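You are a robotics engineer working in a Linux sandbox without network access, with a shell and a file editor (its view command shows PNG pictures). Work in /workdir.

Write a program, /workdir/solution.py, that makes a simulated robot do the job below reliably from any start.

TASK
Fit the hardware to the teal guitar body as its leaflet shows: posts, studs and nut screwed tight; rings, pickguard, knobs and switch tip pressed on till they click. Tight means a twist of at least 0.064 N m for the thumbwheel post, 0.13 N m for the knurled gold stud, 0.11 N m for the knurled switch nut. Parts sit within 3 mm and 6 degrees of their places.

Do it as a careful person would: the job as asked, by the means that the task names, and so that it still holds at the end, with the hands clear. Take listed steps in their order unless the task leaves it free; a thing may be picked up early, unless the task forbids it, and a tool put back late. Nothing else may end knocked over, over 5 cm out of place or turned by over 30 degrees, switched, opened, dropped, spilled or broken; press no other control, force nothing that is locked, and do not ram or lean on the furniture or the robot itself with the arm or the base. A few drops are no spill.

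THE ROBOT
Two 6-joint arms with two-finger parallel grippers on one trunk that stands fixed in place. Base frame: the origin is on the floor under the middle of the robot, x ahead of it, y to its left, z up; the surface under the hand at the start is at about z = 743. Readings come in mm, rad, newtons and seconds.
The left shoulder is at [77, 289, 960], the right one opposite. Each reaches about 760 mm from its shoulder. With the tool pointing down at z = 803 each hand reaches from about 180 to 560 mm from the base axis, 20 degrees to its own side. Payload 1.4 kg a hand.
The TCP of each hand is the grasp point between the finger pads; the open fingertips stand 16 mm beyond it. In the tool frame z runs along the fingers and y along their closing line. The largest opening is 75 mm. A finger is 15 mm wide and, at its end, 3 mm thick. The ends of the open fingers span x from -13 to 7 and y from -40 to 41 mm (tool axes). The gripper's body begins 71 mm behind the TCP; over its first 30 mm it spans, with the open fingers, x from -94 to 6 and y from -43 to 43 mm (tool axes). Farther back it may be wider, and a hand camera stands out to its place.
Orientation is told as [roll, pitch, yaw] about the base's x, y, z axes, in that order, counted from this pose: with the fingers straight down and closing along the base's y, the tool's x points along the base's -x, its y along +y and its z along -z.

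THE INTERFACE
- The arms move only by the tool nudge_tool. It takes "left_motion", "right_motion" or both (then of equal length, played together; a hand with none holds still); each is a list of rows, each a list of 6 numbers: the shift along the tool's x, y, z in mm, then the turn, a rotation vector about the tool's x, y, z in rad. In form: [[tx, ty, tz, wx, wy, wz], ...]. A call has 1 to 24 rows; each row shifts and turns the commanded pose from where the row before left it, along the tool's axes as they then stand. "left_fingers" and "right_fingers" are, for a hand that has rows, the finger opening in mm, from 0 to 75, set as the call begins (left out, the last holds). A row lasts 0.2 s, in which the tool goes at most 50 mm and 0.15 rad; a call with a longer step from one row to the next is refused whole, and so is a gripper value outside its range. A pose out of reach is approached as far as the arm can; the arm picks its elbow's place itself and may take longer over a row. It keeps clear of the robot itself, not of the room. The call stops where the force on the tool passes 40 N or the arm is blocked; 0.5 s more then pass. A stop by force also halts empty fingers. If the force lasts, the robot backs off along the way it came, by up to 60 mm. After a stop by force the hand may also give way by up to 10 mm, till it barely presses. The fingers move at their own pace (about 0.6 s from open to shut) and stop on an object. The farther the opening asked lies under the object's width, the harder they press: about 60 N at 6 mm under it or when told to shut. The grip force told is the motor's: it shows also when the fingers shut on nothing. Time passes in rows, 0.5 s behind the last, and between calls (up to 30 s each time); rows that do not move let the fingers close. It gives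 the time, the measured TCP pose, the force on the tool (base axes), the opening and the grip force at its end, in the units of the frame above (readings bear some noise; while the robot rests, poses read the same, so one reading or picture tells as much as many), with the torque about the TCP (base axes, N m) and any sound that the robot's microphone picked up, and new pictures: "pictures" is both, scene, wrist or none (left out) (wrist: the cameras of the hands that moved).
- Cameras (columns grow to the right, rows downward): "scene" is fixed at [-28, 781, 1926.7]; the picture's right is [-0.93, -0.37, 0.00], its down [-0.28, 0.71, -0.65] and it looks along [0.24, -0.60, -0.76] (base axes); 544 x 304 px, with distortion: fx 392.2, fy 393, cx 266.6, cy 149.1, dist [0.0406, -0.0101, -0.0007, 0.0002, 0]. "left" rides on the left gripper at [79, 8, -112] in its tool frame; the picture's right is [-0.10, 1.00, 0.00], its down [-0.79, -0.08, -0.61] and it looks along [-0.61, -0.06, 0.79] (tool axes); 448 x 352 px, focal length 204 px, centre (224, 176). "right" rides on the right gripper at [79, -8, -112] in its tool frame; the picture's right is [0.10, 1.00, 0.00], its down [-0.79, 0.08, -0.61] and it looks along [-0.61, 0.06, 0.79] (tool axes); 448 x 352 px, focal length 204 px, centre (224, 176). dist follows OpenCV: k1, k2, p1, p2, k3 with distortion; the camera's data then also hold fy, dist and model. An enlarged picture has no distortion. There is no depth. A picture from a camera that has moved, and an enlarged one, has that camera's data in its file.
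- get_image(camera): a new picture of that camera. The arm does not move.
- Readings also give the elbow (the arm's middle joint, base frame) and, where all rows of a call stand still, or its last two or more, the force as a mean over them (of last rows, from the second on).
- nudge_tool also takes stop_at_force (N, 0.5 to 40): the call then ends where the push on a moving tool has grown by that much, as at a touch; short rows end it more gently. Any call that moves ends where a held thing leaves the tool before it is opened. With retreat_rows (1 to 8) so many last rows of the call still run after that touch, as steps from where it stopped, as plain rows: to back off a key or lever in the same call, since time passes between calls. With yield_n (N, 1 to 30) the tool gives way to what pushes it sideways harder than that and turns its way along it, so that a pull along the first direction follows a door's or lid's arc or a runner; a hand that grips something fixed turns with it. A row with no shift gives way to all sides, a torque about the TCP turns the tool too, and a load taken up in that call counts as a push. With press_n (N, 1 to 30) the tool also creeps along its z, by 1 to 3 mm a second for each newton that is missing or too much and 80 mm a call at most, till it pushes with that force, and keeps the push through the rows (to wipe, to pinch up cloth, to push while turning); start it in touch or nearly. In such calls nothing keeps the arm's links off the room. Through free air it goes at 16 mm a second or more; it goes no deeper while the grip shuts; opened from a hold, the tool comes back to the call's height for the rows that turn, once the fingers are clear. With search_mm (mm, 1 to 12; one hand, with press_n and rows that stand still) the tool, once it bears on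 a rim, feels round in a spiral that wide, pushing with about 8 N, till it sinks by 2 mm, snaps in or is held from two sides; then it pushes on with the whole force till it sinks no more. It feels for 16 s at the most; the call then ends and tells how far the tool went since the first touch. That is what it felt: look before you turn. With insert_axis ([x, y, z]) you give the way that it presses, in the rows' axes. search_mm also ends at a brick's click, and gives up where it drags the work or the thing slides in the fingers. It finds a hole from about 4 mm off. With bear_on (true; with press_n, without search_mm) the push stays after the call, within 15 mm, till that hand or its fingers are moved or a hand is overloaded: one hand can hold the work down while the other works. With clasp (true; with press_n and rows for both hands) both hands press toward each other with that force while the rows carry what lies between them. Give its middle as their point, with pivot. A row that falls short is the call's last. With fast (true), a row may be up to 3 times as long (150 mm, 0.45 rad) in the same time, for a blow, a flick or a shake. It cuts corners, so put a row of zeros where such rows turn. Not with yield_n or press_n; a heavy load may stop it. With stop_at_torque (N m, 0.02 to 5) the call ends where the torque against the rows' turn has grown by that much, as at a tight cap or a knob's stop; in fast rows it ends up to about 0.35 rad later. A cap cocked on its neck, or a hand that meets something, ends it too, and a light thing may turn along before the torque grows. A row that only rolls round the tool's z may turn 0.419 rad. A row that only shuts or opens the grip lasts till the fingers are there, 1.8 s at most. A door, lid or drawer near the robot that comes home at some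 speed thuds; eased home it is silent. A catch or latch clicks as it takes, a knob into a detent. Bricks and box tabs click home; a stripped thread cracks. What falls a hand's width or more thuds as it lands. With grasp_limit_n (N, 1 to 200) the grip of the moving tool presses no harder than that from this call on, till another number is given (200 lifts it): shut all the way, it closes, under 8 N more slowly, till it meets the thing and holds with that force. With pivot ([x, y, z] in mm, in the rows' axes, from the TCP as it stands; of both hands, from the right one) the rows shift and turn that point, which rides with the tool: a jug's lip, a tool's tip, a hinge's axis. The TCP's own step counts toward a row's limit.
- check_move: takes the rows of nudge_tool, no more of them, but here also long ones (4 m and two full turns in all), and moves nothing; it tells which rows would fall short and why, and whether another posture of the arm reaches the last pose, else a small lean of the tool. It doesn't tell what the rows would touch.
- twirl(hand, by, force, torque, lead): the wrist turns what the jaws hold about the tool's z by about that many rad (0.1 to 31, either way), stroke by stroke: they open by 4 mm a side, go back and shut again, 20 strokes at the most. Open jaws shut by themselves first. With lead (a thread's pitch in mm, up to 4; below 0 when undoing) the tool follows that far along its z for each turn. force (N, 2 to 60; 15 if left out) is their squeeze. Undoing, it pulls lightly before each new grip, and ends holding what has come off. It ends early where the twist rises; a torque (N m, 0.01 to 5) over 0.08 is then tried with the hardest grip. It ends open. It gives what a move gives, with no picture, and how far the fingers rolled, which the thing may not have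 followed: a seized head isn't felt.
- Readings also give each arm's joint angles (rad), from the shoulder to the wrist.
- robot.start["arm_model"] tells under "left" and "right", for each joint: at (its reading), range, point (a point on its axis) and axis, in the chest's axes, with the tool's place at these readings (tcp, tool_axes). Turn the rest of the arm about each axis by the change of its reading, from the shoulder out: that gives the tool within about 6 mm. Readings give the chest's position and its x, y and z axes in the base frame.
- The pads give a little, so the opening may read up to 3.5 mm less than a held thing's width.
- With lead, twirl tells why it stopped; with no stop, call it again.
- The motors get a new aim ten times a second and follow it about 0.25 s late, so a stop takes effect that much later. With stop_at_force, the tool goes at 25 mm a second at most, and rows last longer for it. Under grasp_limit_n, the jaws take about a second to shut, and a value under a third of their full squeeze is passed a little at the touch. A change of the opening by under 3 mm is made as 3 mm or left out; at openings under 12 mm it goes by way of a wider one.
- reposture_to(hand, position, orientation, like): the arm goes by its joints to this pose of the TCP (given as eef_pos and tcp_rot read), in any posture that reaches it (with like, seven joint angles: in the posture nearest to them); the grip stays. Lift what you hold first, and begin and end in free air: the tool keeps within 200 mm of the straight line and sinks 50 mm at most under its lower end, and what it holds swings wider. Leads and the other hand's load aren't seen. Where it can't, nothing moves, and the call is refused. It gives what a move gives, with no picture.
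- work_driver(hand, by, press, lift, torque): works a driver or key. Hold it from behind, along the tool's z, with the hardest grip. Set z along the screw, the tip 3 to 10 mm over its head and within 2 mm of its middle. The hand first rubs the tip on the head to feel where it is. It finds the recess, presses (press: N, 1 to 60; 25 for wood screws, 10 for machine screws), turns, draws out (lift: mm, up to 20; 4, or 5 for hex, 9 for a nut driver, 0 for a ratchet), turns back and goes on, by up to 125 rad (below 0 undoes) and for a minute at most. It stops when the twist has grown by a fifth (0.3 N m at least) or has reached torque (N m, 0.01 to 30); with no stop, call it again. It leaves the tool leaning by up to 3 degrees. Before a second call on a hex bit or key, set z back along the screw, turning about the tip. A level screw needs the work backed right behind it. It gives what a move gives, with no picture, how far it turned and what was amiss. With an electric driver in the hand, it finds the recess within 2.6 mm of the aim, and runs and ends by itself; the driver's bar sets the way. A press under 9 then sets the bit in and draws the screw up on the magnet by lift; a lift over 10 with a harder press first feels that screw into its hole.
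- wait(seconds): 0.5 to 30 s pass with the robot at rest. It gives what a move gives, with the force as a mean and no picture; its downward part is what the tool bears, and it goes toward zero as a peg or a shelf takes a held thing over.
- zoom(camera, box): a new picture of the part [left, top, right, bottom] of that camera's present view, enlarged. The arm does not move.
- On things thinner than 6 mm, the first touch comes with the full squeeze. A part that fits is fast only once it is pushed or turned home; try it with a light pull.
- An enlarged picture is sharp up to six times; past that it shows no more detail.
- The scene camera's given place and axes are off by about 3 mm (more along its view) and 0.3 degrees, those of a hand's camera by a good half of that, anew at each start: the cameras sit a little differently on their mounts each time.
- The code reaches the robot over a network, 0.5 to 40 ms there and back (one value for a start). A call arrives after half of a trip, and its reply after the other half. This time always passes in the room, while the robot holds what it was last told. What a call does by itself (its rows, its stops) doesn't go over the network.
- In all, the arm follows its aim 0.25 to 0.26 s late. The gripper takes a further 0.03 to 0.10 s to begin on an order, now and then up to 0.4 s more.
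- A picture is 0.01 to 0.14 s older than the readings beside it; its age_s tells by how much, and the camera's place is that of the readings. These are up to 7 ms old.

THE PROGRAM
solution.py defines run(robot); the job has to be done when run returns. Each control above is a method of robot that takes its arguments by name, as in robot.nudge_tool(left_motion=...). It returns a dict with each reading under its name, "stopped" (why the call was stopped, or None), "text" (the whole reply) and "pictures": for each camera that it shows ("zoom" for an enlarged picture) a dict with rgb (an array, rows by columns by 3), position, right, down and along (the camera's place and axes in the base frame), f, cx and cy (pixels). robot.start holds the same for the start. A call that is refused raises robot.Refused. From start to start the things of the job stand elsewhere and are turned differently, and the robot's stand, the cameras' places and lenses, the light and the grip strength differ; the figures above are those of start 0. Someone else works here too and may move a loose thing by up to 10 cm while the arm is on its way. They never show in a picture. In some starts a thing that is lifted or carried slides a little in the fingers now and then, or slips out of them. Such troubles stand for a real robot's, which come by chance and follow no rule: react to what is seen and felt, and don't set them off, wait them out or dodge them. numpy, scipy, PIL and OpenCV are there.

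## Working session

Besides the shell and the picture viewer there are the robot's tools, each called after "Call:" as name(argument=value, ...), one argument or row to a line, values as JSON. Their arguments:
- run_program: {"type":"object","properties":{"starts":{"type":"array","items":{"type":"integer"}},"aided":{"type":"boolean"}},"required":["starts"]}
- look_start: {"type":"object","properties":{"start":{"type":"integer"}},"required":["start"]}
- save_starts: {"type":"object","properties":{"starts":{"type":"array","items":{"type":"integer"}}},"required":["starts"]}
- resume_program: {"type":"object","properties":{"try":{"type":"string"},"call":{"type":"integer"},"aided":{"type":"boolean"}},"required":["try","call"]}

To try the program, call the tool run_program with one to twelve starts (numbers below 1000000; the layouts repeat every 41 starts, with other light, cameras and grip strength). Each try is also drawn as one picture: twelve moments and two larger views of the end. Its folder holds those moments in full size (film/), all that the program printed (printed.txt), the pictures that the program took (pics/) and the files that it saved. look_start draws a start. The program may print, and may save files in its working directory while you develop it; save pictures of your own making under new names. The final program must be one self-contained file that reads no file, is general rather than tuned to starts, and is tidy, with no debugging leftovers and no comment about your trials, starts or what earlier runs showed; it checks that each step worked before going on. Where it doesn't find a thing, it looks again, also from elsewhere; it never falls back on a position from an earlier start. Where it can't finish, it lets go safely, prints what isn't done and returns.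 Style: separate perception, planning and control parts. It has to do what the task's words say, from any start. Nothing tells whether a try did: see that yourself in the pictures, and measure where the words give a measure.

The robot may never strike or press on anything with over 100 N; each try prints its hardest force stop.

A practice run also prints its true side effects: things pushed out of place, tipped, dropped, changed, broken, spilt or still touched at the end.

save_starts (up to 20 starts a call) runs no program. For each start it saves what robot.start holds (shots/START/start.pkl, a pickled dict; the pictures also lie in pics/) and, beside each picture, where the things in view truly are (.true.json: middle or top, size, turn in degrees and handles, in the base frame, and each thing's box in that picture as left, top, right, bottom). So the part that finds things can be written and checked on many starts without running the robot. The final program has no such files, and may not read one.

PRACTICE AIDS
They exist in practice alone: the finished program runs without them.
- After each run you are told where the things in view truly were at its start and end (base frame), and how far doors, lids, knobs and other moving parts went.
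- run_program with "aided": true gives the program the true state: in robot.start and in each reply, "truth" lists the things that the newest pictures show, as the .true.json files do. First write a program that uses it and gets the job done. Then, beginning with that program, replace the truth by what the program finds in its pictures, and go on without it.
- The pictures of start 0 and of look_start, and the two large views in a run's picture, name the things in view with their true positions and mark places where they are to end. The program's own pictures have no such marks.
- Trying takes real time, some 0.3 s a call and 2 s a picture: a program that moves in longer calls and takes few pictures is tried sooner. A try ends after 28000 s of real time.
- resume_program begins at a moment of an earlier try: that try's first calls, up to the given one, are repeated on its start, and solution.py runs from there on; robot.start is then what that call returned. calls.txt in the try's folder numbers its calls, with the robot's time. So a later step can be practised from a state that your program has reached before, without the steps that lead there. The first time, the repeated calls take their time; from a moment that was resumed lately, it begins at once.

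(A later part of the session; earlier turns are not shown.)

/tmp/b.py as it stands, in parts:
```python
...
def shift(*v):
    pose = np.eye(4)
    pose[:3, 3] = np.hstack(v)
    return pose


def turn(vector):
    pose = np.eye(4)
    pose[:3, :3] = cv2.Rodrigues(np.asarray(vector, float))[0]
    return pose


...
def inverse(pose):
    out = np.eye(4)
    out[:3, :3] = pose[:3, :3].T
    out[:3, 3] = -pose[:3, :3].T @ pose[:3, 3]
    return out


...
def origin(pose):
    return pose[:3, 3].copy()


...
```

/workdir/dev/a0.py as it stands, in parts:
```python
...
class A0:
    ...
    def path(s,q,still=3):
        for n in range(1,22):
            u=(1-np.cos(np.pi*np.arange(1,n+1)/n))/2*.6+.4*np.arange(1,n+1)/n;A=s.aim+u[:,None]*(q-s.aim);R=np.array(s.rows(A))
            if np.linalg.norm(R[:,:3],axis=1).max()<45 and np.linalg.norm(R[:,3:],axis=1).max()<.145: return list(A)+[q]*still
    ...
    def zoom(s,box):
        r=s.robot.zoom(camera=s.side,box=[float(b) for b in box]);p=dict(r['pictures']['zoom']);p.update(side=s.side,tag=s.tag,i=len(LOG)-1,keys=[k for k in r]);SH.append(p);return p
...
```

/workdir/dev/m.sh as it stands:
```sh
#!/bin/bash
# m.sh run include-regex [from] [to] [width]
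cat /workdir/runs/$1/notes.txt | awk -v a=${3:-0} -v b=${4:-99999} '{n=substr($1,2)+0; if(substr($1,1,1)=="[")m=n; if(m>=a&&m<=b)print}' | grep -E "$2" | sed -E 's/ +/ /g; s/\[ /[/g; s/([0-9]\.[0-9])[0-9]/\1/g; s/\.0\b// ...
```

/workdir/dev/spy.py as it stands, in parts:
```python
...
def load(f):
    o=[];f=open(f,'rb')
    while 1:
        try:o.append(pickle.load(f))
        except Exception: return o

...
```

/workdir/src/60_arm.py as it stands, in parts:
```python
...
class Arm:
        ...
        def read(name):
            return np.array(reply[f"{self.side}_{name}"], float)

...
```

View /workdir/v/a.png

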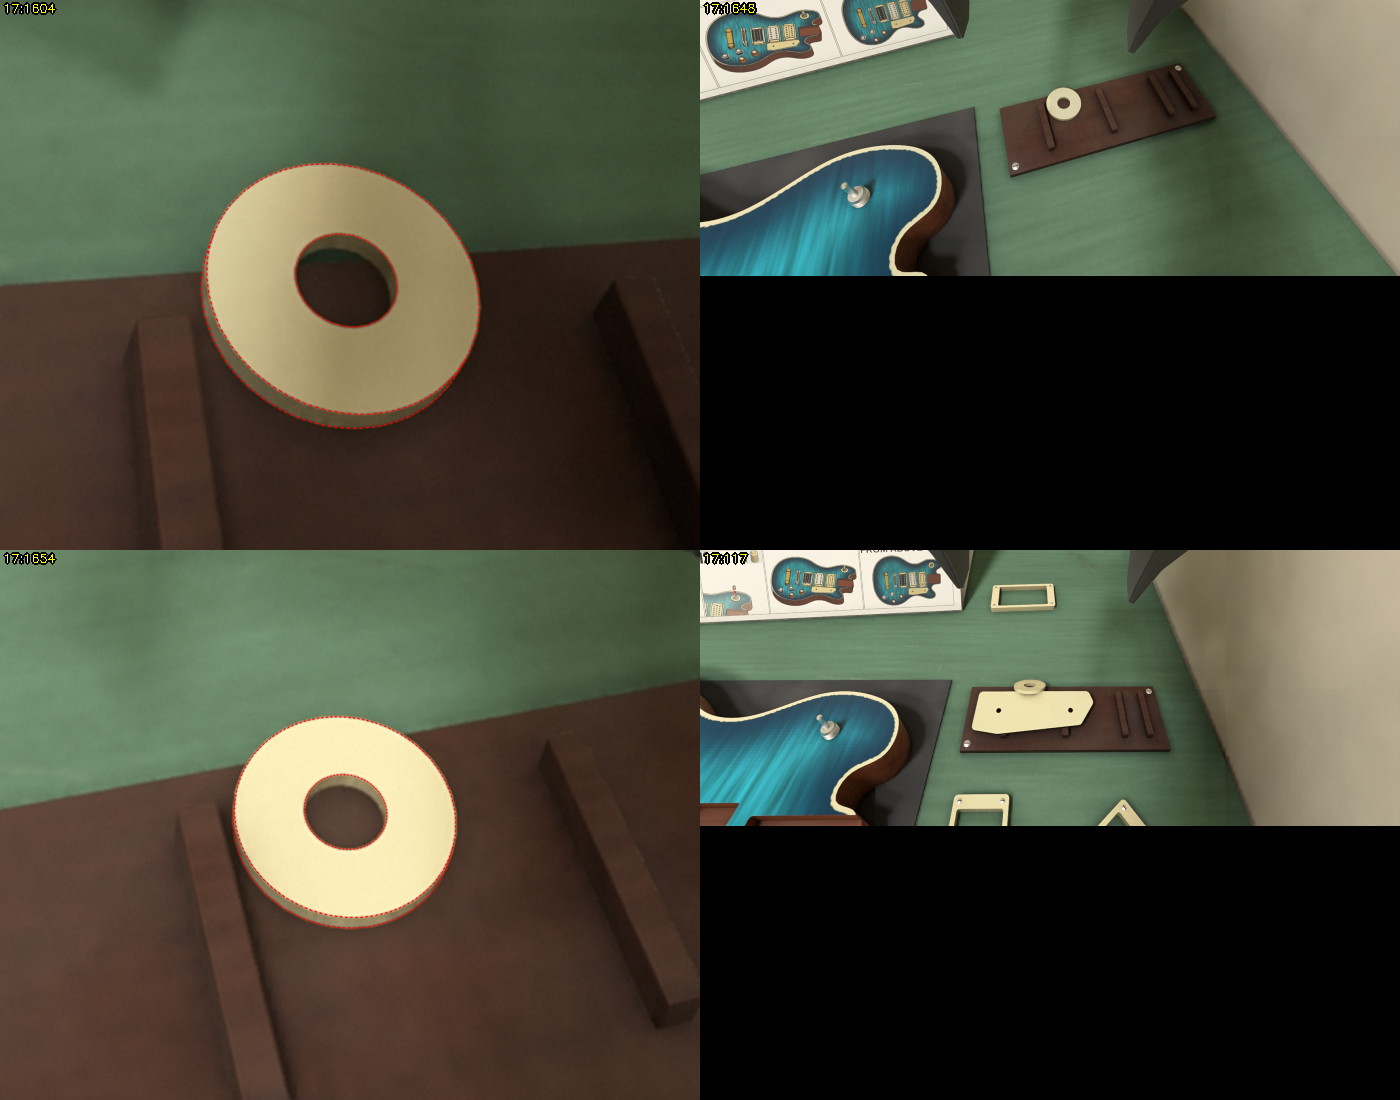

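```bash
cd /workdir/runs/035_start19; ls pics | wc -l; ls pics | sed -n '200,206p'; cat pics/$(ls pics | grep json | sed -n 100p) | head -c 900; cd ../../dev; python - <<'E'
from spy import *
C=load('/workdir/runs/035_start19/calls.pkl')
for n,name,kw,dt,r in C[576:579]: print(n,name,{k:v for k,v in r.items() if k!='truth' and not k.startswith(('left','chest'))})
E
```

```text
1630
1138_zoom.png
1139_zoom.json
1139_zoom.png
1141_zoom.json
1141_zoom.png
1142_zoom.json
1142_zoom.png
{"position": [339.7, -177.7, 914.7], "right": [-0.1108, 0.9938, 0.0084], "down": [0.7826, 0.082, 0.6172], "along": [0.6127, 0.0749, -0.7868], "f": 613.1, "cx": 215.0, "cy": 256.7, "age_s": 0.028}577 nudge_tool {'stopped': None, 't': 704.6, 'right_eef_pos': [462.1, -71.5, 815.8], 'right_tcp_rot': [0.016, -0.01, 0.503], 'right_contact_force': [-4.5, -2.6, -0.5], 'right_moment': [0.02, -0.08, -0.01], 'right_opening': 35.3, 'right_finger_force': 0.0, 'right_joint angles': [0.511, 1.082, 0.0, 0.836, 1.211, 1.557, 0.009], 'right_elbow': [281.0, -176.0, 1083.8], "right joints allow a turn about the tool's z of": [2.094, -2.094]}
578 zoom {'stopped': None, '5.36 times; it has an f, cx and cy of its own': ''}
579 zoom {'stopped': None, '1.94 times; it has an f, cx and cy of its own': ''}
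```

```bash
cd /workdir/dev; cat > d102.py <<'E'
from spy import *
import json,glob
for run in sys.argv[1:]:
    C=load(f'/workdir/runs/{run}/calls.pkl')
    J={int(os.path.basename(f).split('_')[0]):f for f in glob.glob(f'/workdir/runs/{run}/pics/*zoom.json')}
    last=None;D=[];M={'left':[],'right':[]}
    for n,name,kw,dt,r in C:
        if 'left_eef_pos' in r: last=r;lk=(name,kw)
        if name=='zoom' and n in J and last:
            j=json.load(open(J[n]));s=kw['camera'];cam=np.eye(4);cam[:3]=np.array([j['right'],j['down'],j['along'],j['position']]).T
            a,b,c=last[s+'_tcp_rot'];T=shift(last[s+'_eef_pos'])@turn(Z*c)@turn(Y*b)@turn(X*a)@DOWN
            M[s].append((n,T,cam,j['age_s'],len(lk[1].get(s+'_motion',[]))))
    for s in M:
        m=np.median([inverse(T)@cam for n,T,cam,_,_ in M[s]],0)
        d=np.array([origin(cam@np.linalg.inv(m))-origin(T) for n,T,cam,_,_ in M[s]]);L=np.linalg.norm(d,axis=1)
        print(run,s,origin(m),len(L),np.percentile(L,[50,80,90,95,99,100]))
        print([(M[s][k][0],M[s][k][4],d[k].round(1).tolist()) for k in np.argsort(-L)[:6]],[d[k] for k in range(len(L)) if M[s][k][0] in(578,579)])
E
python d102.py 035_start19 035_start13 | head -c 3000
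```

```text
035_start19 left [  50.48   -6.12 -118.31] 128 [169.26 381.02 484.92 500.45 855.95 862.1 ]
[(143, 1, [-87.2, -833.1, 203.7]), (139, 7, [-87.8, -835.1, 175.5]), (137, 0, [-87.7, -833.7, 144.4]), (133, 0, [110.4, -793.3, 175.9]), (1450, 1, [358.2, -613.4, 1.2]), (1458, 5, [356.0, -608.7, -11.8])] []
035_start19 right [  49.24    0.77 -111.69] 191 [146.76 346.92 450.99 618.82 773.65 896.07]
[(1833, 0, [-210.3, 870.3, 35.3]), (1835, 6, [-199.3, 869.5, 42.1]), (1308, 0, [-259.3, 714.7, -10.1]), (1911, 1, [149.8, -714.4, 39.8]), (1304, 0, [-232.0, 621.1, -157.2]), (1298, 0, [-232.0, 621.2, -144.5])] [array([-14.4 ,  24.58,  10.17])]
035_start13 left [  52.34    2.36 -108.32] 129 [126.02 367.95 451.07 496.67 829.04 835.71]
[(1582, 5, [271.6, -790.3, 0.5]), (140, 1, [-239.6, -764.1, 217.8]), (143, 5, [-241.3, -765.1, 200.1]), (133, 0, [-63.8, -760.0, 196.0]), (1348, 1, [119.1, -505.4, 74.2]), (1345, 6, [120.4, -506.2, 20.0])] []
035_start13 right [  67.22   22.35 -117.4 ] 155 [ 52.05 361.66 448.71 592.66 705.98 781.1 ]
[(970, 6, [285.4, 727.0, 13.3]), (976, 5, [283.7, 723.4, -30.5]), (1532, 0, [-222.7, 604.0, -38.8]), (1633, 4, [-101.4, 611.5, -18.1]), (105, 0, [-112.9, 581.7, -13.1]), (102, 0, [-112.8, 581.7, -13.1])] []
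```

```bash
cd /workdir/dev; sed -i "s|    last=None;D=\[\]|    Zs=[c[0] for c in C if c[1]=='zoom'];print(len(Zs),len(J));J=dict(zip(Zs,[J[k] for k in sorted(J)]))\n    last=None;D=[]|" d102.py; python d102.py 035_start19 035_start13 | head -c 3000
```

```text
795 795
035_start19 left [  79.22    7.99 -111.89] 282 [0.57 0.8  0.93 1.06 1.36 2.58]
[(151, 0, [-0.4, 0.5, -2.5]), (159, 1, [-1.5, -0.8, -0.0]), (508, 1, [-1.1, -0.6, -0.5]), (357, 0, [-1.3, 0.0, -0.3]), (1512, 4, [-1.2, 0.0, 0.5]), (164, 1, [-1.1, -0.0, -0.7])] []
035_start19 right [  79.68   -7.4  -113.26] 511 [1.01 1.73 1.89 1.99 2.19 2.41]
[(300, 1, [-2.2, 1.0, -0.1]), (227, 17, [-2.2, 1.0, -0.0]), (226, 17, [-2.2, 1.0, 0.1]), (299, 1, [-2.2, 0.8, -0.1]), (318, 17, [-2.1, 0.6, -0.1]), (317, 17, [-2.1, 0.6, -0.1])] [array([0.11, 0.55, 1.02]), array([0.61, 0.75, 1.47])]
744 744
035_start13 left [  79.14    8.   -111.89] 370 [0.44 0.61 0.7  0.83 1.07 1.55]
[(928, 0, [-0.8, 0.3, -1.3]), (377, 0, [-1.0, 0.2, -0.7]), (269, 1, [-1.0, 0.7, -0.1]), (270, 1, [-1.0, 0.6, 0.0]), (35, 0, [-1.0, 0.1, 0.1]), (265, 3, [-0.9, 0.3, 0.3])] []
035_start13 right [  79.49   -7.48 -113.  ] 372 [1.07 1.37 1.52 1.58 1.77 3.  ]
[(1931, 1, [-1.9, -1.5, -1.8]), (1716, 17, [-1.4, 1.2, 0.1]), (1717, 17, [-1.4, 1.2, 0.1]), (1654, 17, [-1.5, 0.9, 0.2]), (1655, 17, [-1.5, 0.9, 0.2]), (1729, 1, [-1.3, 1.1, 0.3])] []
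```

```bash
cd /workdir/dev; python - <<'E'
import re
s=open('d102.py').read()
s=s[:s.index("    for s in M:")]+'''    for s in M:
        A=np.vstack([np.c_[T[:3,:3],np.eye(3)] for n,T,cam,_,_ in M[s]]);b=np.concatenate([origin(cam)-origin(T) for n,T,cam,_,_ in M[s]])
        x=np.linalg.lstsq(A,b,rcond=None)[0];d=(b-A@x).reshape(-1,3);L=np.linalg.norm(d,axis=1)
        print(run,s,x,len(L),np.percentile(L,[50,80,90,95,99,100]))
        print([(M[s][k][0],M[s][k][4],d[k].round(1).tolist()) for k in np.argsort(-L)[:6]],[d[k] for k in range(len(L)) if M[s][k][0] in(578,579)])
'''
open('d102.py','w').write(s)
E
python d102.py 035_start19 035_start13 035_start11| head -c 3000
```

```text
795 795
035_start19 left [  78.97    7.72 -112.24   -0.51    0.26   -0.47] 282 [0.29 0.41 0.46 0.54 1.05 2.21]
[(151, 0, [-0.0, 0.1, -2.2]), (159, 1, [-1.3, -1.0, 0.2]), (154, 2, [0.2, 0.0, 1.2]), (473, 4, [0.4, -0.2, -0.9]), (164, 1, [-0.7, -0.3, -0.4]), (150, 0, [0.2, 0.2, -0.8])] []
035_start19 right [  78.96   -7.73 -112.37   -1.24    0.19    0.83] 511 [0.26 0.36 0.42 0.5  0.7  1.28]
[(579, 1, [0.4, 0.5, 1.1]), (578, 1, [0.1, 0.4, 0.8]), (1954, 0, [0.3, 0.3, -0.8]), (1195, 1, [0.4, -0.7, 0.3]), (1066, 1, [0.2, -0.3, 0.7]), (2121, 1, [0.0, 0.7, 0.2])] [array([0.11, 0.36, 0.83]), array([0.41, 0.46, 1.13])]
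744 744
035_start13 left [  78.95    7.74 -112.27   -0.35    0.27   -0.37] 370 [0.24 0.35 0.4  0.44 0.58 1.08]
[(928, 0, [-0.3, -0.1, -1.0]), (377, 0, [-0.6, 0.2, -0.5]), (1508, 4, [0.6, 0.3, -0.2]), (551, 17, [0.3, -0.4, 0.3]), (237, 0, [-0.3, 0.5, -0.0]), (1393, 0, [0.5, 0.2, 0.1])] []
035_start13 right [  78.95   -7.71 -112.37   -0.93    0.34    0.66] 372 [0.28 0.38 0.45 0.48 0.57 2.19]
[(1931, 1, [0.1, -1.0, -1.9]), (1548, 1, [-0.4, 0.4, -0.1]), (1549, 1, [-0.4, 0.4, -0.1]), (1215, 4, [0.5, -0.3, 0.1]), (1809, 4, [0.3, -0.5, 0.1]), (1810, 4, [0.3, -0.5, 0.1])] []
727 727
035_start11 left [  78.96    7.76 -112.38   -0.56    0.26   -0.7 ] 202 [0.26 0.38 0.43 0.47 0.55 0.57]
[(1339, 4, [0.5, -0.0, -0.3]), (840, 1, [0.0, 0.1, -0.6]), (1380, 1, [-0.4, 0.4, -0.0]), (1379, 1, [-0.4, 0.4, -0.0]), (279, 0, [0.1, 0.2, 0.5]), (1333, 3, [-0.2, -0.3, -0.4])] []
035_start11 right [  78.96   -7.73 -112.38   -1.31    0.23    0.85] 523 [0.25 0.37 0.41 0.45 0.66 1.24]
[(1656, 4, [-0.4, -0.3, -1.1]), (1056, 4, [0.4, -0.6, -0.5]), (1442, 1, [-0.1, 0.3, 0.7]), (1041, 4, [0.3, 0.3, -0.6]), (1476, 4, [-0.0, -0.7, 0.2]), (1441, 1, [-0.1, 0.1, 0.6])] []
```

```bash
cd /workdir; sed -n '1,125p' src/30_fitting.py | head -c 9000; cat dev/ed.py dev/d83.py dev/lib.py| head -c 4500
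```

```text
# =====================================================================================================
# PERCEPTION 1: fitting known shapes to the edges in pictures
# =====================================================================================================

CONTRAST = np.array([[0.25, 0.3, 0.15], [1.1, -1.1, 0.0], [0.4, 0.4, -0.8]], np.float32)


def tones_of(rgb):
    """Logarithmic brightness and hue, in which an edge is as strong in shade as in light."""
    return np.log(rgb + 40) @ CONTRAST.T


def sample(image, pixels):
    """Bilinear look-up at picture coordinates, in which a pixel's middle lies at a half."""
    grid = (np.asarray(pixels, np.float32) - 0.5).reshape(len(pixels), -1, 2)
    values = cv2.remap(image, grid, None, cv2.INTER_LINEAR, borderMode=cv2.BORDER_REPLICATE)
    return values.reshape(pixels.shape[:-1] + image.shape[2:])


class Picture:
    """A picture with its camera; the camera's x is the picture's right, its y down and its z the view."""

    def __init__(self, rgb, f, centre, camera, hand=()):
        self.rgb, self.f, self.centre, self.camera, self.hand = rgb, f, np.asarray(centre, float), camera, list(hand)
        self.size = np.array(rgb.shape[1::-1])
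        self.eye = origin(camera)

    @cached_property
    def smooth(self):
        return cv2.GaussianBlur(self.rgb.astype(np.float32), (0, 0), 0.7)

    @cached_property
    def tones(self):
        return tones_of(self.smooth)

    @cached_property
    def pyramid(self):
        return [cv2.resize(self.rgb, None, fx=0.5 ** k, fy=0.5 ** k, interpolation=cv2.INTER_AREA) for k in range(4)]

    @cached_property
    def clear(self):
        return self.clear_of(self.hand)

    def without(self, solids, reduction=1):
        """Where the solids are not."""
        mask = np.ones(self.size[::-1] // reduction, np.float32)
        for solid in solids:
            if self.depth(solid.middle) > 0:
                corners = np.int32(np.clip(self.project(solid.corners) / reduction, -3e3, 3e3))
                cv2.fillConvexPoly(mask, cv2.convexHull(corners), 0)
        return mask

    def clear_of(self, solids):
        """Where the solids are surely not, at a quarter of the size."""
        return cv2.erode(self.without(solids, 4), None, iterations=1 + int(self.f / 200))

    def depth(self, points):
        return (points - self.eye) @ self.camera[:3, 2]

    def project(self, points):
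        local = (points - self.eye) @ self.camera[:3, :3]
        return self.centre + self.f * local[..., :2] / np.maximum(local[..., 2:], 1e-3)

    def rays(self, pixels):
        flat = (np.asarray(pixels, float) - self.centre) / self.f
        return flat @ self.camera[:3, :2].T + self.camera[:3, 2]

    def on_level(self, pixels, z):
        rays = self.rays(pixels)
        return self.eye + rays * (z - self.eye[2]) / np.minimum(rays[..., 2:], -1e-3)

    def shows(self, points, margin=3):
        pixels = self.project(points)
        return ((pixels > margin) & (pixels < self.size - margin)).all(-1)

    def restaged(self, camera, middle, half, per_px):
        """What a camera in the same place, turned another way, shows of so many mm round a point."""
        size = 2 * np.int32(np.ones(2) * half / per_px)
        local = apply(inverse(camera), middle)
        view = Picture(np.zeros((*size[::-1], 0)), local[2] / per_px, size / 2 - local[:2] / per_px, camera, self.hand)
        points = self.eye + view.rays(np.dstack(np.meshgrid(*[np.arange(n) + 0.5 for n in size])))
        pixels = np.clip(self.project(points), -1e4, 1e4)
        level = int(np.clip(np.log2(self.f / max(self.depth(middle), 50) * per_px) + 0.3, 0, 3))
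        view.rgb = sample(self.pyramid[level], pixels / 2 ** level)
        view.filled = self.shows(points, 0) & (sample(self.clear, pixels / 4) > 0.5)
        return view

    def from_above(self, middle, half, per_px):
        return self.restaged(shift(self.eye) @ np.diag([1.0, -1, -1, 1]), middle, half, per_px)

    def toward(self, middle, half, per_px):
        camera = turn_about(self.eye, swing(self.camera[:3, 2], middle - self.eye)) @ self.camera
        return self.restaged(camera, middle, half, per_px)

    def across(self, points, tangents):
        """Where edge points lie in the picture, and the directions across the edges there."""
        pixels = self.project(points)
        return pixels, unit(self.project(points + 0.1 * tangents) - pixels) @ [[0, -1], [1, 0]]


def pieced_together(whole, tiles):
    """One picture from enlarged parts of a view, each brought to the exposure of the whole."""
    zoom = tiles[0].f / whole.f
    low = max((tile.size[1] - tile.centre[1]) / zoom for tile in tiles) + whole.centre[1]
    size = int(whole.size[0] * zoom) // 8 * 8, int(low * zoom) // 8 * 8
    canvas = cv2.resize(whole.rgb, None, fx=zoom, fy=zoom)[:size[1], :size[0]].copy()
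    for tile in tiles:
        scale = zoom * whole.f / tile.f
        place = np.c_[scale * np.eye(2), zoom * whole.centre - scale * tile.centre + (scale - 1) / 2]
        under = cv2.warpAffine(canvas, place, tuple(tile.size.tolist()), flags=cv2.WARP_INVERSE_MAP)
        gain = np.median((under[::6, ::6] + 1.0) / (tile.rgb[::6, ::6] + 1.0), axis=(0, 1))
        cv2.warpAffine(np.uint8(np.clip(tile.rgb * gain, 0, 255)), place, size, canvas, borderMode=cv2.BORDER_TRANSPARENT)
    return Picture(canvas, zoom * whole.f, zoom * whole.centre, whole.camera, whole.hand)


class Sighting:
    """A fitted pose, the share of its outline that the pictures confirm, and how much of it was in view (mm)."""

    def __init__(self, pose, matches=None, agreement=None):
        self.pose, self.matches, self.agreement = pose, matches, agreement
        self.support = float(np.average(agreement, weights=matches.span)) if matches else 0.0
        self.seen = float(matches.sizes.sum()) if matches else 0.0

    def evidence(self, eye):
        """By how many mm the confirmed outline outweighs the rest; edges that the eye sees as one count once."""
import glob
def sub(f,*pairs):
    p=glob.glob(f'/workdir/src/{f}*')[0] if '/' not in f else f;s=open(p).read()
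    for a,b in zip(pairs[::2],pairs[1::2]):
        if isinstance(a,tuple):
            i=s.index(a[0]);j=s.index(a[1],i+1) if a[1] else len(s);s=s[:i]+b+s[j:]
        else:
            assert s.count(a)==1,(s.count(a),a);s=s.replace(a,b)
    open(p,'w').write(s)
"""replay kept pictures through the present close-up code"""
from spy import *
import lib,re
class FakeArm:
    def __init__(s,d): s.p=unpack(d['pic']);s.tool=d['tool'];s.empty=False
    def picture_of(s,*a): return s.p
def records(run):
    ns=sorted(int(re.findall(r'state_(\d+)',f)[0]) for f in glob.glob(f'/workdir/runs/{run}/state_*.pkl'));cur=None
    for d in load(f'/workdir/runs/{run}/pics.pkl'):
        k=max([n for n in ns if n<d['n']],default=None)
        if k is None: continue
        if k!=cur: F=restore(None,run,k);F.bench.remodel();cur=k
        if d['tag']=='body': yield d,F.bench;F.bench.move_body(d['pose'])
        else: yield d,F.bench
def part_for(b,d):
    ps=[p for p in b.parts if p.kind.name==d['kind'] and p.seat is None] or [p for p in b.parts if p.kind.name==d['kind']]
    p=min(ps,key=lambda p:999 if p.pose is None else length(origin(p.pose)-origin(d['guess'])));p.pose=d['guess'];return p
if __name__=='__main__':
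  lib.say=lambda*a:0
  for run in sys.argv[2:]:
    out=[]
    for d,b in records(run):
        if d['tag'] in('part','grip'): p=part_for(b,d)
        if sys.argv[1]=='far' and d['tag']=='part' and d['reach']>=18 and b.level_at(origin(d['guess']))==b.table:
            try: sight_part(FakeArm(d),b,p,d['reach'])
            except Trouble: out.append('%d lost'%d['n']);continue
            f=lambda T:apply(T,p.kind.shape.corners)[:,2].min()-b.table
            if abs(f(p.pose)-f(d['pose']))>1.5 or abs(lean(p.pose)-lean(d['pose']))>.06: out.append('%d %s %.0f,%.1f>%.0f,%.1f'%(d['n'],d['kind'][-4:],f(d['pose']),lean(d['pose']),f(p.pose),lean(p.pose)))
        if sys.argv[1]=='grip' and d['tag']=='grip' and length(six(inverse(d['guess'])@d['pose']))>2.5:
            a=FakeArm(d);a.held=p;a.grip=inverse(a.tool)@d['guess']
            try: sight_grip(a,1.0)
            except Trouble: continue
            if length(six(inverse(p.pose)@d['pose']))>1.5: out.append('%d %s %.1f>%.1f'%(d['n'],d['kind'][-4:],length(six(inverse(d['guess'])@d['pose'])),length(six(inverse(d['guess'])@p.pose))))
        if d['tag'] in('part','grip'): p.pose=d['pose']
    print(run,' | '.join(out)[:520])
import glob,sys,os
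for _f in sorted(glob.glob(os.environ.get('SRC','/workdir/src')+'/*.py')):
    exec(compile(open(_f).read(),_f,'exec'),globals())
import pickle,time,json
np.set_printoptions(precision=2,suppress=True,linewidth=200)
cv2.setNumThreads(1)
def topic(p):
    c=np.eye(4);c[:3,:3]=Rotation.from_matrix(np.stack([p['right'],p['down'],p['along']],1)).as_matrix();c[:3,3]=p['position']
    return Picture(p['rgb'],p['f'],(p['cx'],p['cy']),c)
def draw(pic,items,screens=(),k=1,crop=None,flip=True):
    im=cv2.resize(pic.rgb[...,::-1],None,fx=k,fy=k,interpolation=cv2.INTER_CUBIC)
    U=[]
    for n,(sh,pose) in enumerate(items):
        P,T,S,*_=sh.outline_from(pose,pic.eye,[*screens,*pic.hand],pic.shows)
        if not len(P): continue
        a=pic.project(P-T*S[:,None]*.25)*k-.5;b=pic.project(P+T*S[:,None]*.25)*k-.5;U.append(a)
        for u,v in zip(a,b): cv2.line(im,tuple(map(int,u*16)),tuple(map(int,v*16)),[(0,0,255),(255,0,255),(255,0,0)][n%3],1,cv2.LINE_AA,4)
    if crop and U:
        c=(U[0].min(0)+U[0].max(0))/2;im=cv2.getRectSubPix(im,crop,(float(int(c[0])),float(int(c[1]))))
    return np.ascontiguousarray(im[::-1,::-1] if flip else im)
SPY=None
def say(*a):
    a=[round(float(x),2) if isinstance(x,(float,np.floating)) else x for x in a]
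    SPY.say(*a) if SPY else print(*a)
def pack(p): return (cv2.imencode('.jpg',p.rgb[...,::-1],[1,97,cv2.IMWRITE_JPEG_SAMPLING_FACTOR,0x111111])[1],p.f,p.centre,p.camera,[s.corners for s in p.hand])
def unpack(t): return Picture(np.ascontiguousarray(cv2.imdecode(t[0],1)[...,::-1]),*t[1:4],[Solid(c) for c in t[4]])
def keep(tag,p,**kw):
    if SPY: pickle.dump(dict(tag=tag,n=SPY.n,pic=pack(p),**kw),SPY.pics);SPY.pics.flush()
KINDS={k.name:k for k,_ in STEPS}
def six(T): return np.r_[origin(T),np.degrees(rotvec(T))]
job_run=run;del run
```

```bash
cd /workdir/runs; for r in 035_*; do echo -n "$r: "; for k in 0 1 3 4 18; do grep -E " at \[|CHECKPOINT done $k " $r/notes.txt | grep -B3 "done $k " | head -3 | sed -E 's/.* at \[ *//; s/ +/ /g' | awk '{printf "%.1f ",$3}'; echo -n "| "; done; echo; done; cd ../dev; ./m.sh 035_start12 'TROUBLE|sweep|stroke|closed|stopped| at ' 560 760 110 | head -c 3800
```

```text
035_start10: -0.1 -0.5 -0.5 | 0.1 -0.1 -0.4 | -0.3 -0.2 -1.0 | -0.5 -0.3 -0.4 | -2.0 -1.4 -1.9 | 
035_start11: 0.0 -0.4 0.2 | -0.1 -0.5 -0.1 | -0.5 -0.8 -1.0 | -0.3 0.1 0.1 | -1.4 -1.3 -1.3 | 
035_start12: 0.2 0.6 -0.3 | 0.2 -0.1 -0.1 | -0.7 -0.9 -0.7 | 0.1 -0.2 -0.5 | -1.7 -1.3 -1.5 | 
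035_start13: 0.3 -0.2 -0.1 | 0.4 -0.1 0.1 | -0.1 -0.1 -0.1 | 0.2 -0.2 -0.5 | -1.7 -1.3 -1.6 | 
035_start14: -0.0 -0.5 0.2 | 0.4 -0.3 -0.2 | 0.0 -0.6 -0.0 | -0.4 0.2 0.2 | | 
035_start15: 0.6 0.0 0.2 | 0.6 0.0 0.3 | -0.5 -0.7 -0.2 | -0.1 -0.1 -0.3 | -1.7 -1.3 -1.1 | 
035_start16: -0.4 -0.5 -0.3 | 0.2 -0.2 -0.1 | -0.3 -0.8 -0.4 | -0.5 0.1 -0.1 | -1.6 -1.3 -1.1 | 
035_start17: 0.2 -0.3 0.3 | 0.3 -0.5 0.1 | 0.3 -0.1 -0.3 | -0.3 -0.4 0.2 | -0.8 -1.1 -1.0 | 
035_start18: 0.2 -0.5 0.1 | 0.4 -0.5 -0.1 | -0.6 -0.5 -0.8 | 0.3 -0.3 -0.5 | -1.9 -1.3 -1.5 | 
035_start19: 0.0 -0.5 -0.1 | 0.1 -0.3 -0.4 | 1.3 1.6 1.0 | 1.7 1.6 1.7 | -1.6 -1.3 -1.3 | 
035_start2: -0.1 -0.6 -0.3 | -0.2 -0.5 -0.4 | -0.1 -0.5 -0.6 | -0.4 -0.3 -0.6 | -1.2 -1.3 -1.2 | 
035_start3: 0.4 1.2 -0.1 | 0.2 -0.1 -0.1 | 0.1 -0.7 -0.2 | 0.2 0.2 0.1 | | 
[560 643s] stroke 0.9 0.5 -0.4 35.2 [-0 -0 0] [-3.3 2.1 1.2] 17.4
[563 646s] closed 17.4 16.7 20.7 [2.9 -1.9 -0]
[564 648s] stroke 1.9 0.5 -0.4 35.2 [0 -0.1 0] [-4. 2.2 0. ] 17.4
[569 654s] closed 17.1 16.7 20.7 [1.1 -0.1 0.2]
[570 656s] stroke 2.9 0.5 -0.4 35.2 [0 -0 0] [0.7 -0.6 0.5] 17.1
[572 659s] closed 17.1 16.7 20.7 [2.4 -1.5 0]
[573 661s] stroke 3.9 0.5 -0.4 35.2 [0 0. 0] [2.2 -1.8 0.4] 17.1
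[576 663s] at [-0.2 0.2 2.6 0 -0. 120.2] F [3.5 -1.9 0.4] open 35
[578 665s] closed 17.1 16.7 20.7 [2.2 -1.2 0.7]
[579 667s] stroke 4.9 0.5 -0.4 35.2 [-0 -0.1 0] [0.7 0. 0.5] 17.1
[585 673s] closed 17.1 16.7 20.7 [1.6 -0.3 0.5]
[586 675s] stroke 5.9 0.5 -0.4 35.2 [-0 -0.1 0] [-6.4 4.2 -0.4] 17.1
[588 678s] closed 17.1 16.7 20.7 [3 -2 -0]
[589 681s] stroke 6.8 0.5 -0.4 35.2 [0 -0.1 0] [-1.7 1.2 1.9] 17.1
[595 686s] closed 17.1 16.7 20.7 [0.4 -0 0.3]
[596 689s] stroke 7.8 0.5 -0.4 35.2 [0 -0 0] [-1.9 1.2 0.9] 17.1
[599 690s] at [-0.3 0.2 1.7 -0 0 120.2] F [4.2 -1.6 0.2] open 35
[600 692s] closed 17.4 16.7 20.7 [3.3 -1.9 -0.1 ]
[601 694s] stroke 8.8 0.5 -0.4 35.2 [0 -0.1 0] [-2.5 0.4 0.1] 17.4
[603 697s] closed 17.4 16.7 20.7 [2.3 -1.6 -0]
[604 700s] stroke 9.8 0.5 -0.4 35.2 [-0 -0.1 0] [-5.2 3.6 -0.5] 17.4
[606 703s] closed 17.4 16.7 20.7 [2 -1.5 -0.2]
[607 706s] stroke 10.8 0.5 -0.4 35.2 [0 -0.1 0] [-5. 2.7 0.2] 17.4
[610 710s] closed 17.1 16.7 20.7 [0 0 0]
[611 712s] stroke 11.8 0.5 -0.4 35.2 [0 -0 0] [-3.5 1.5 0.8] 17.1
[614 714s] at [-0.3 0.3 0.8 -0 -0 120.2] F [3. -1.7 -0.3] open 35.3
[617 716s] closed 17.1 16.7 20.7 [0.8 -0.5 0.2]
[618 719s] stroke 12.7 0.5 -0.4 35.2 [0.1 -0 0] [1. -0.8 1.1] 17.1
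[621 722s] closed 17.1 16.7 20.7 [-2.4 1.3 0.1]
[622 724s] stroke 13.7 0.5 -0.4 35.2 [0 -0.2 0] [-0.8 -0.1 0.3] 17.1
[626 729s] closed 17.1 16.7 20.7 [-2.4 0.8 0]
[627 731s] stroke 14.7 0.5 -0.4 35.2 [0 -0.1 0] [-2.8 0.9 2.1] 17.1
[634 738s] closed 17.1 16.7 20.7 [-0.6 0.5 0.9]
[635 740s] stroke 15.7 0.5 -0.4 35.2 [0.1 -0.1 0] [-4.6 1.7 0.8] 17.1
[638 742s] at [-0.4 0.4 -0 -0 0 120.2] F [5.3 -1.8 -0.5] open 35
[640 744s] closed 17.1 16.7 20.7 [-3.1 1 0.1]
[641 746s] stroke 16.7 0.5 -0.4 35.2 [0 -0 0] [0.2 -0.5 -0.5] 17.1
[649 751s] at [-0.2 0.1 0.1 0 -0. 120.2] F [-0.1 0.1 -0.3] open 35.3
[655 756s] closed 17.4 16.7 20.7 [-2.1 0.8 0.1]
[656 758s] stroke 17.6 0.5 -0.4 35.2 [0.1 -0 0] [-1.3 1.1 1.4] 17.4
[660 763s] closed 17.4 16.7 20.7 [-1.4 0.8 0]
[661 765s] stroke 18.6 0.5 -0.4 35.2 [0 -0.2 0] [-6.7 3. 0.2] 17.4
[669 771s] at [-0.4 0.4 -0.6 -0 -0.1 120.2] F [-1.4 0.3 0.7] open 35.3
[676 774s] at [-0.3 0.1 -0.2 -0. -0.1 120.2 ] F [-1.8 0.5 -0.1] open 35.3
[683 778s] at [-0.4 0.5 -0.7 -0 -0.1 120.2 ] F [-6.2 2.2 0.5] open 35.3
[690 782s] at [-0.4 0.5 -0.9 -0. -0 120.2 ] F [-2.2 0.9 1.5] open 35.3
[697 786s] at [-0.3 0.3 -0.6 -0 -0.1 120.2 ] F [0.3 -0.1 -0.8] open 35.3
[697 786s] TROUBLE the gold stud does not get tight [('fit_part', 113), ('tighten', 103), ('screw', 304)]
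[713 811s] at [0.1 0.1 -0.4 -0.1 0 120.2 ] F [-0.4 -0.6 0.5] open 75
[713 811s] sweep left 0 0 2 0.9
[717 823s] at [-0 -0.1 0 -0 -0 120.2 ] F [3.3 -1.9 -0.3] open 45
[722 826s] at [-0.2 0.1 -0.2 -0 -0.1 120.2 ] F [-1.4 1. -0.5] open 35
[726 828s] at [-0.3 0.7 -0.6 -0 -0.1 120.2 ] F [-4.2 1.7 -0.1] open 35
[727 829s] closed 17.1 16.7 20.7 [-0.8 -0.3 -0.1]
[728 831s] stroke 0.9 0.5 -0.4 35.2 [0.1 -0.2 0] [-5.8 3.1 -0.4] 17.1
[732 836s] closed 17.1 16.7 20.7 [-0.4 0.1 0]
[733 838s] stroke 1.9 0.5 -0.4 35.2 [0 0 0] [0.9 0.7 0.9] 17.1
[739 844s] closed 17.1 16.7 20.7 [1.3 -0.9 0.4]
[740 846s] >> nudge_tool {'stopped': 'stopped in row 8 (left hand): the torque grew by the amount asked; the c
[740 846s] stopped -0.3 0.5 -0.4
[740 846s] stroke 2.7 0.5 -0.4 35.2 [-0.1 0 -0] [0.2 1. 0.6] 17.1
[744 850s] closed 17.4 16.7 20.7 [0.6 -0.2 -0.2]
[745 851s] >> nudge_tool {'stopped': 'stop
```

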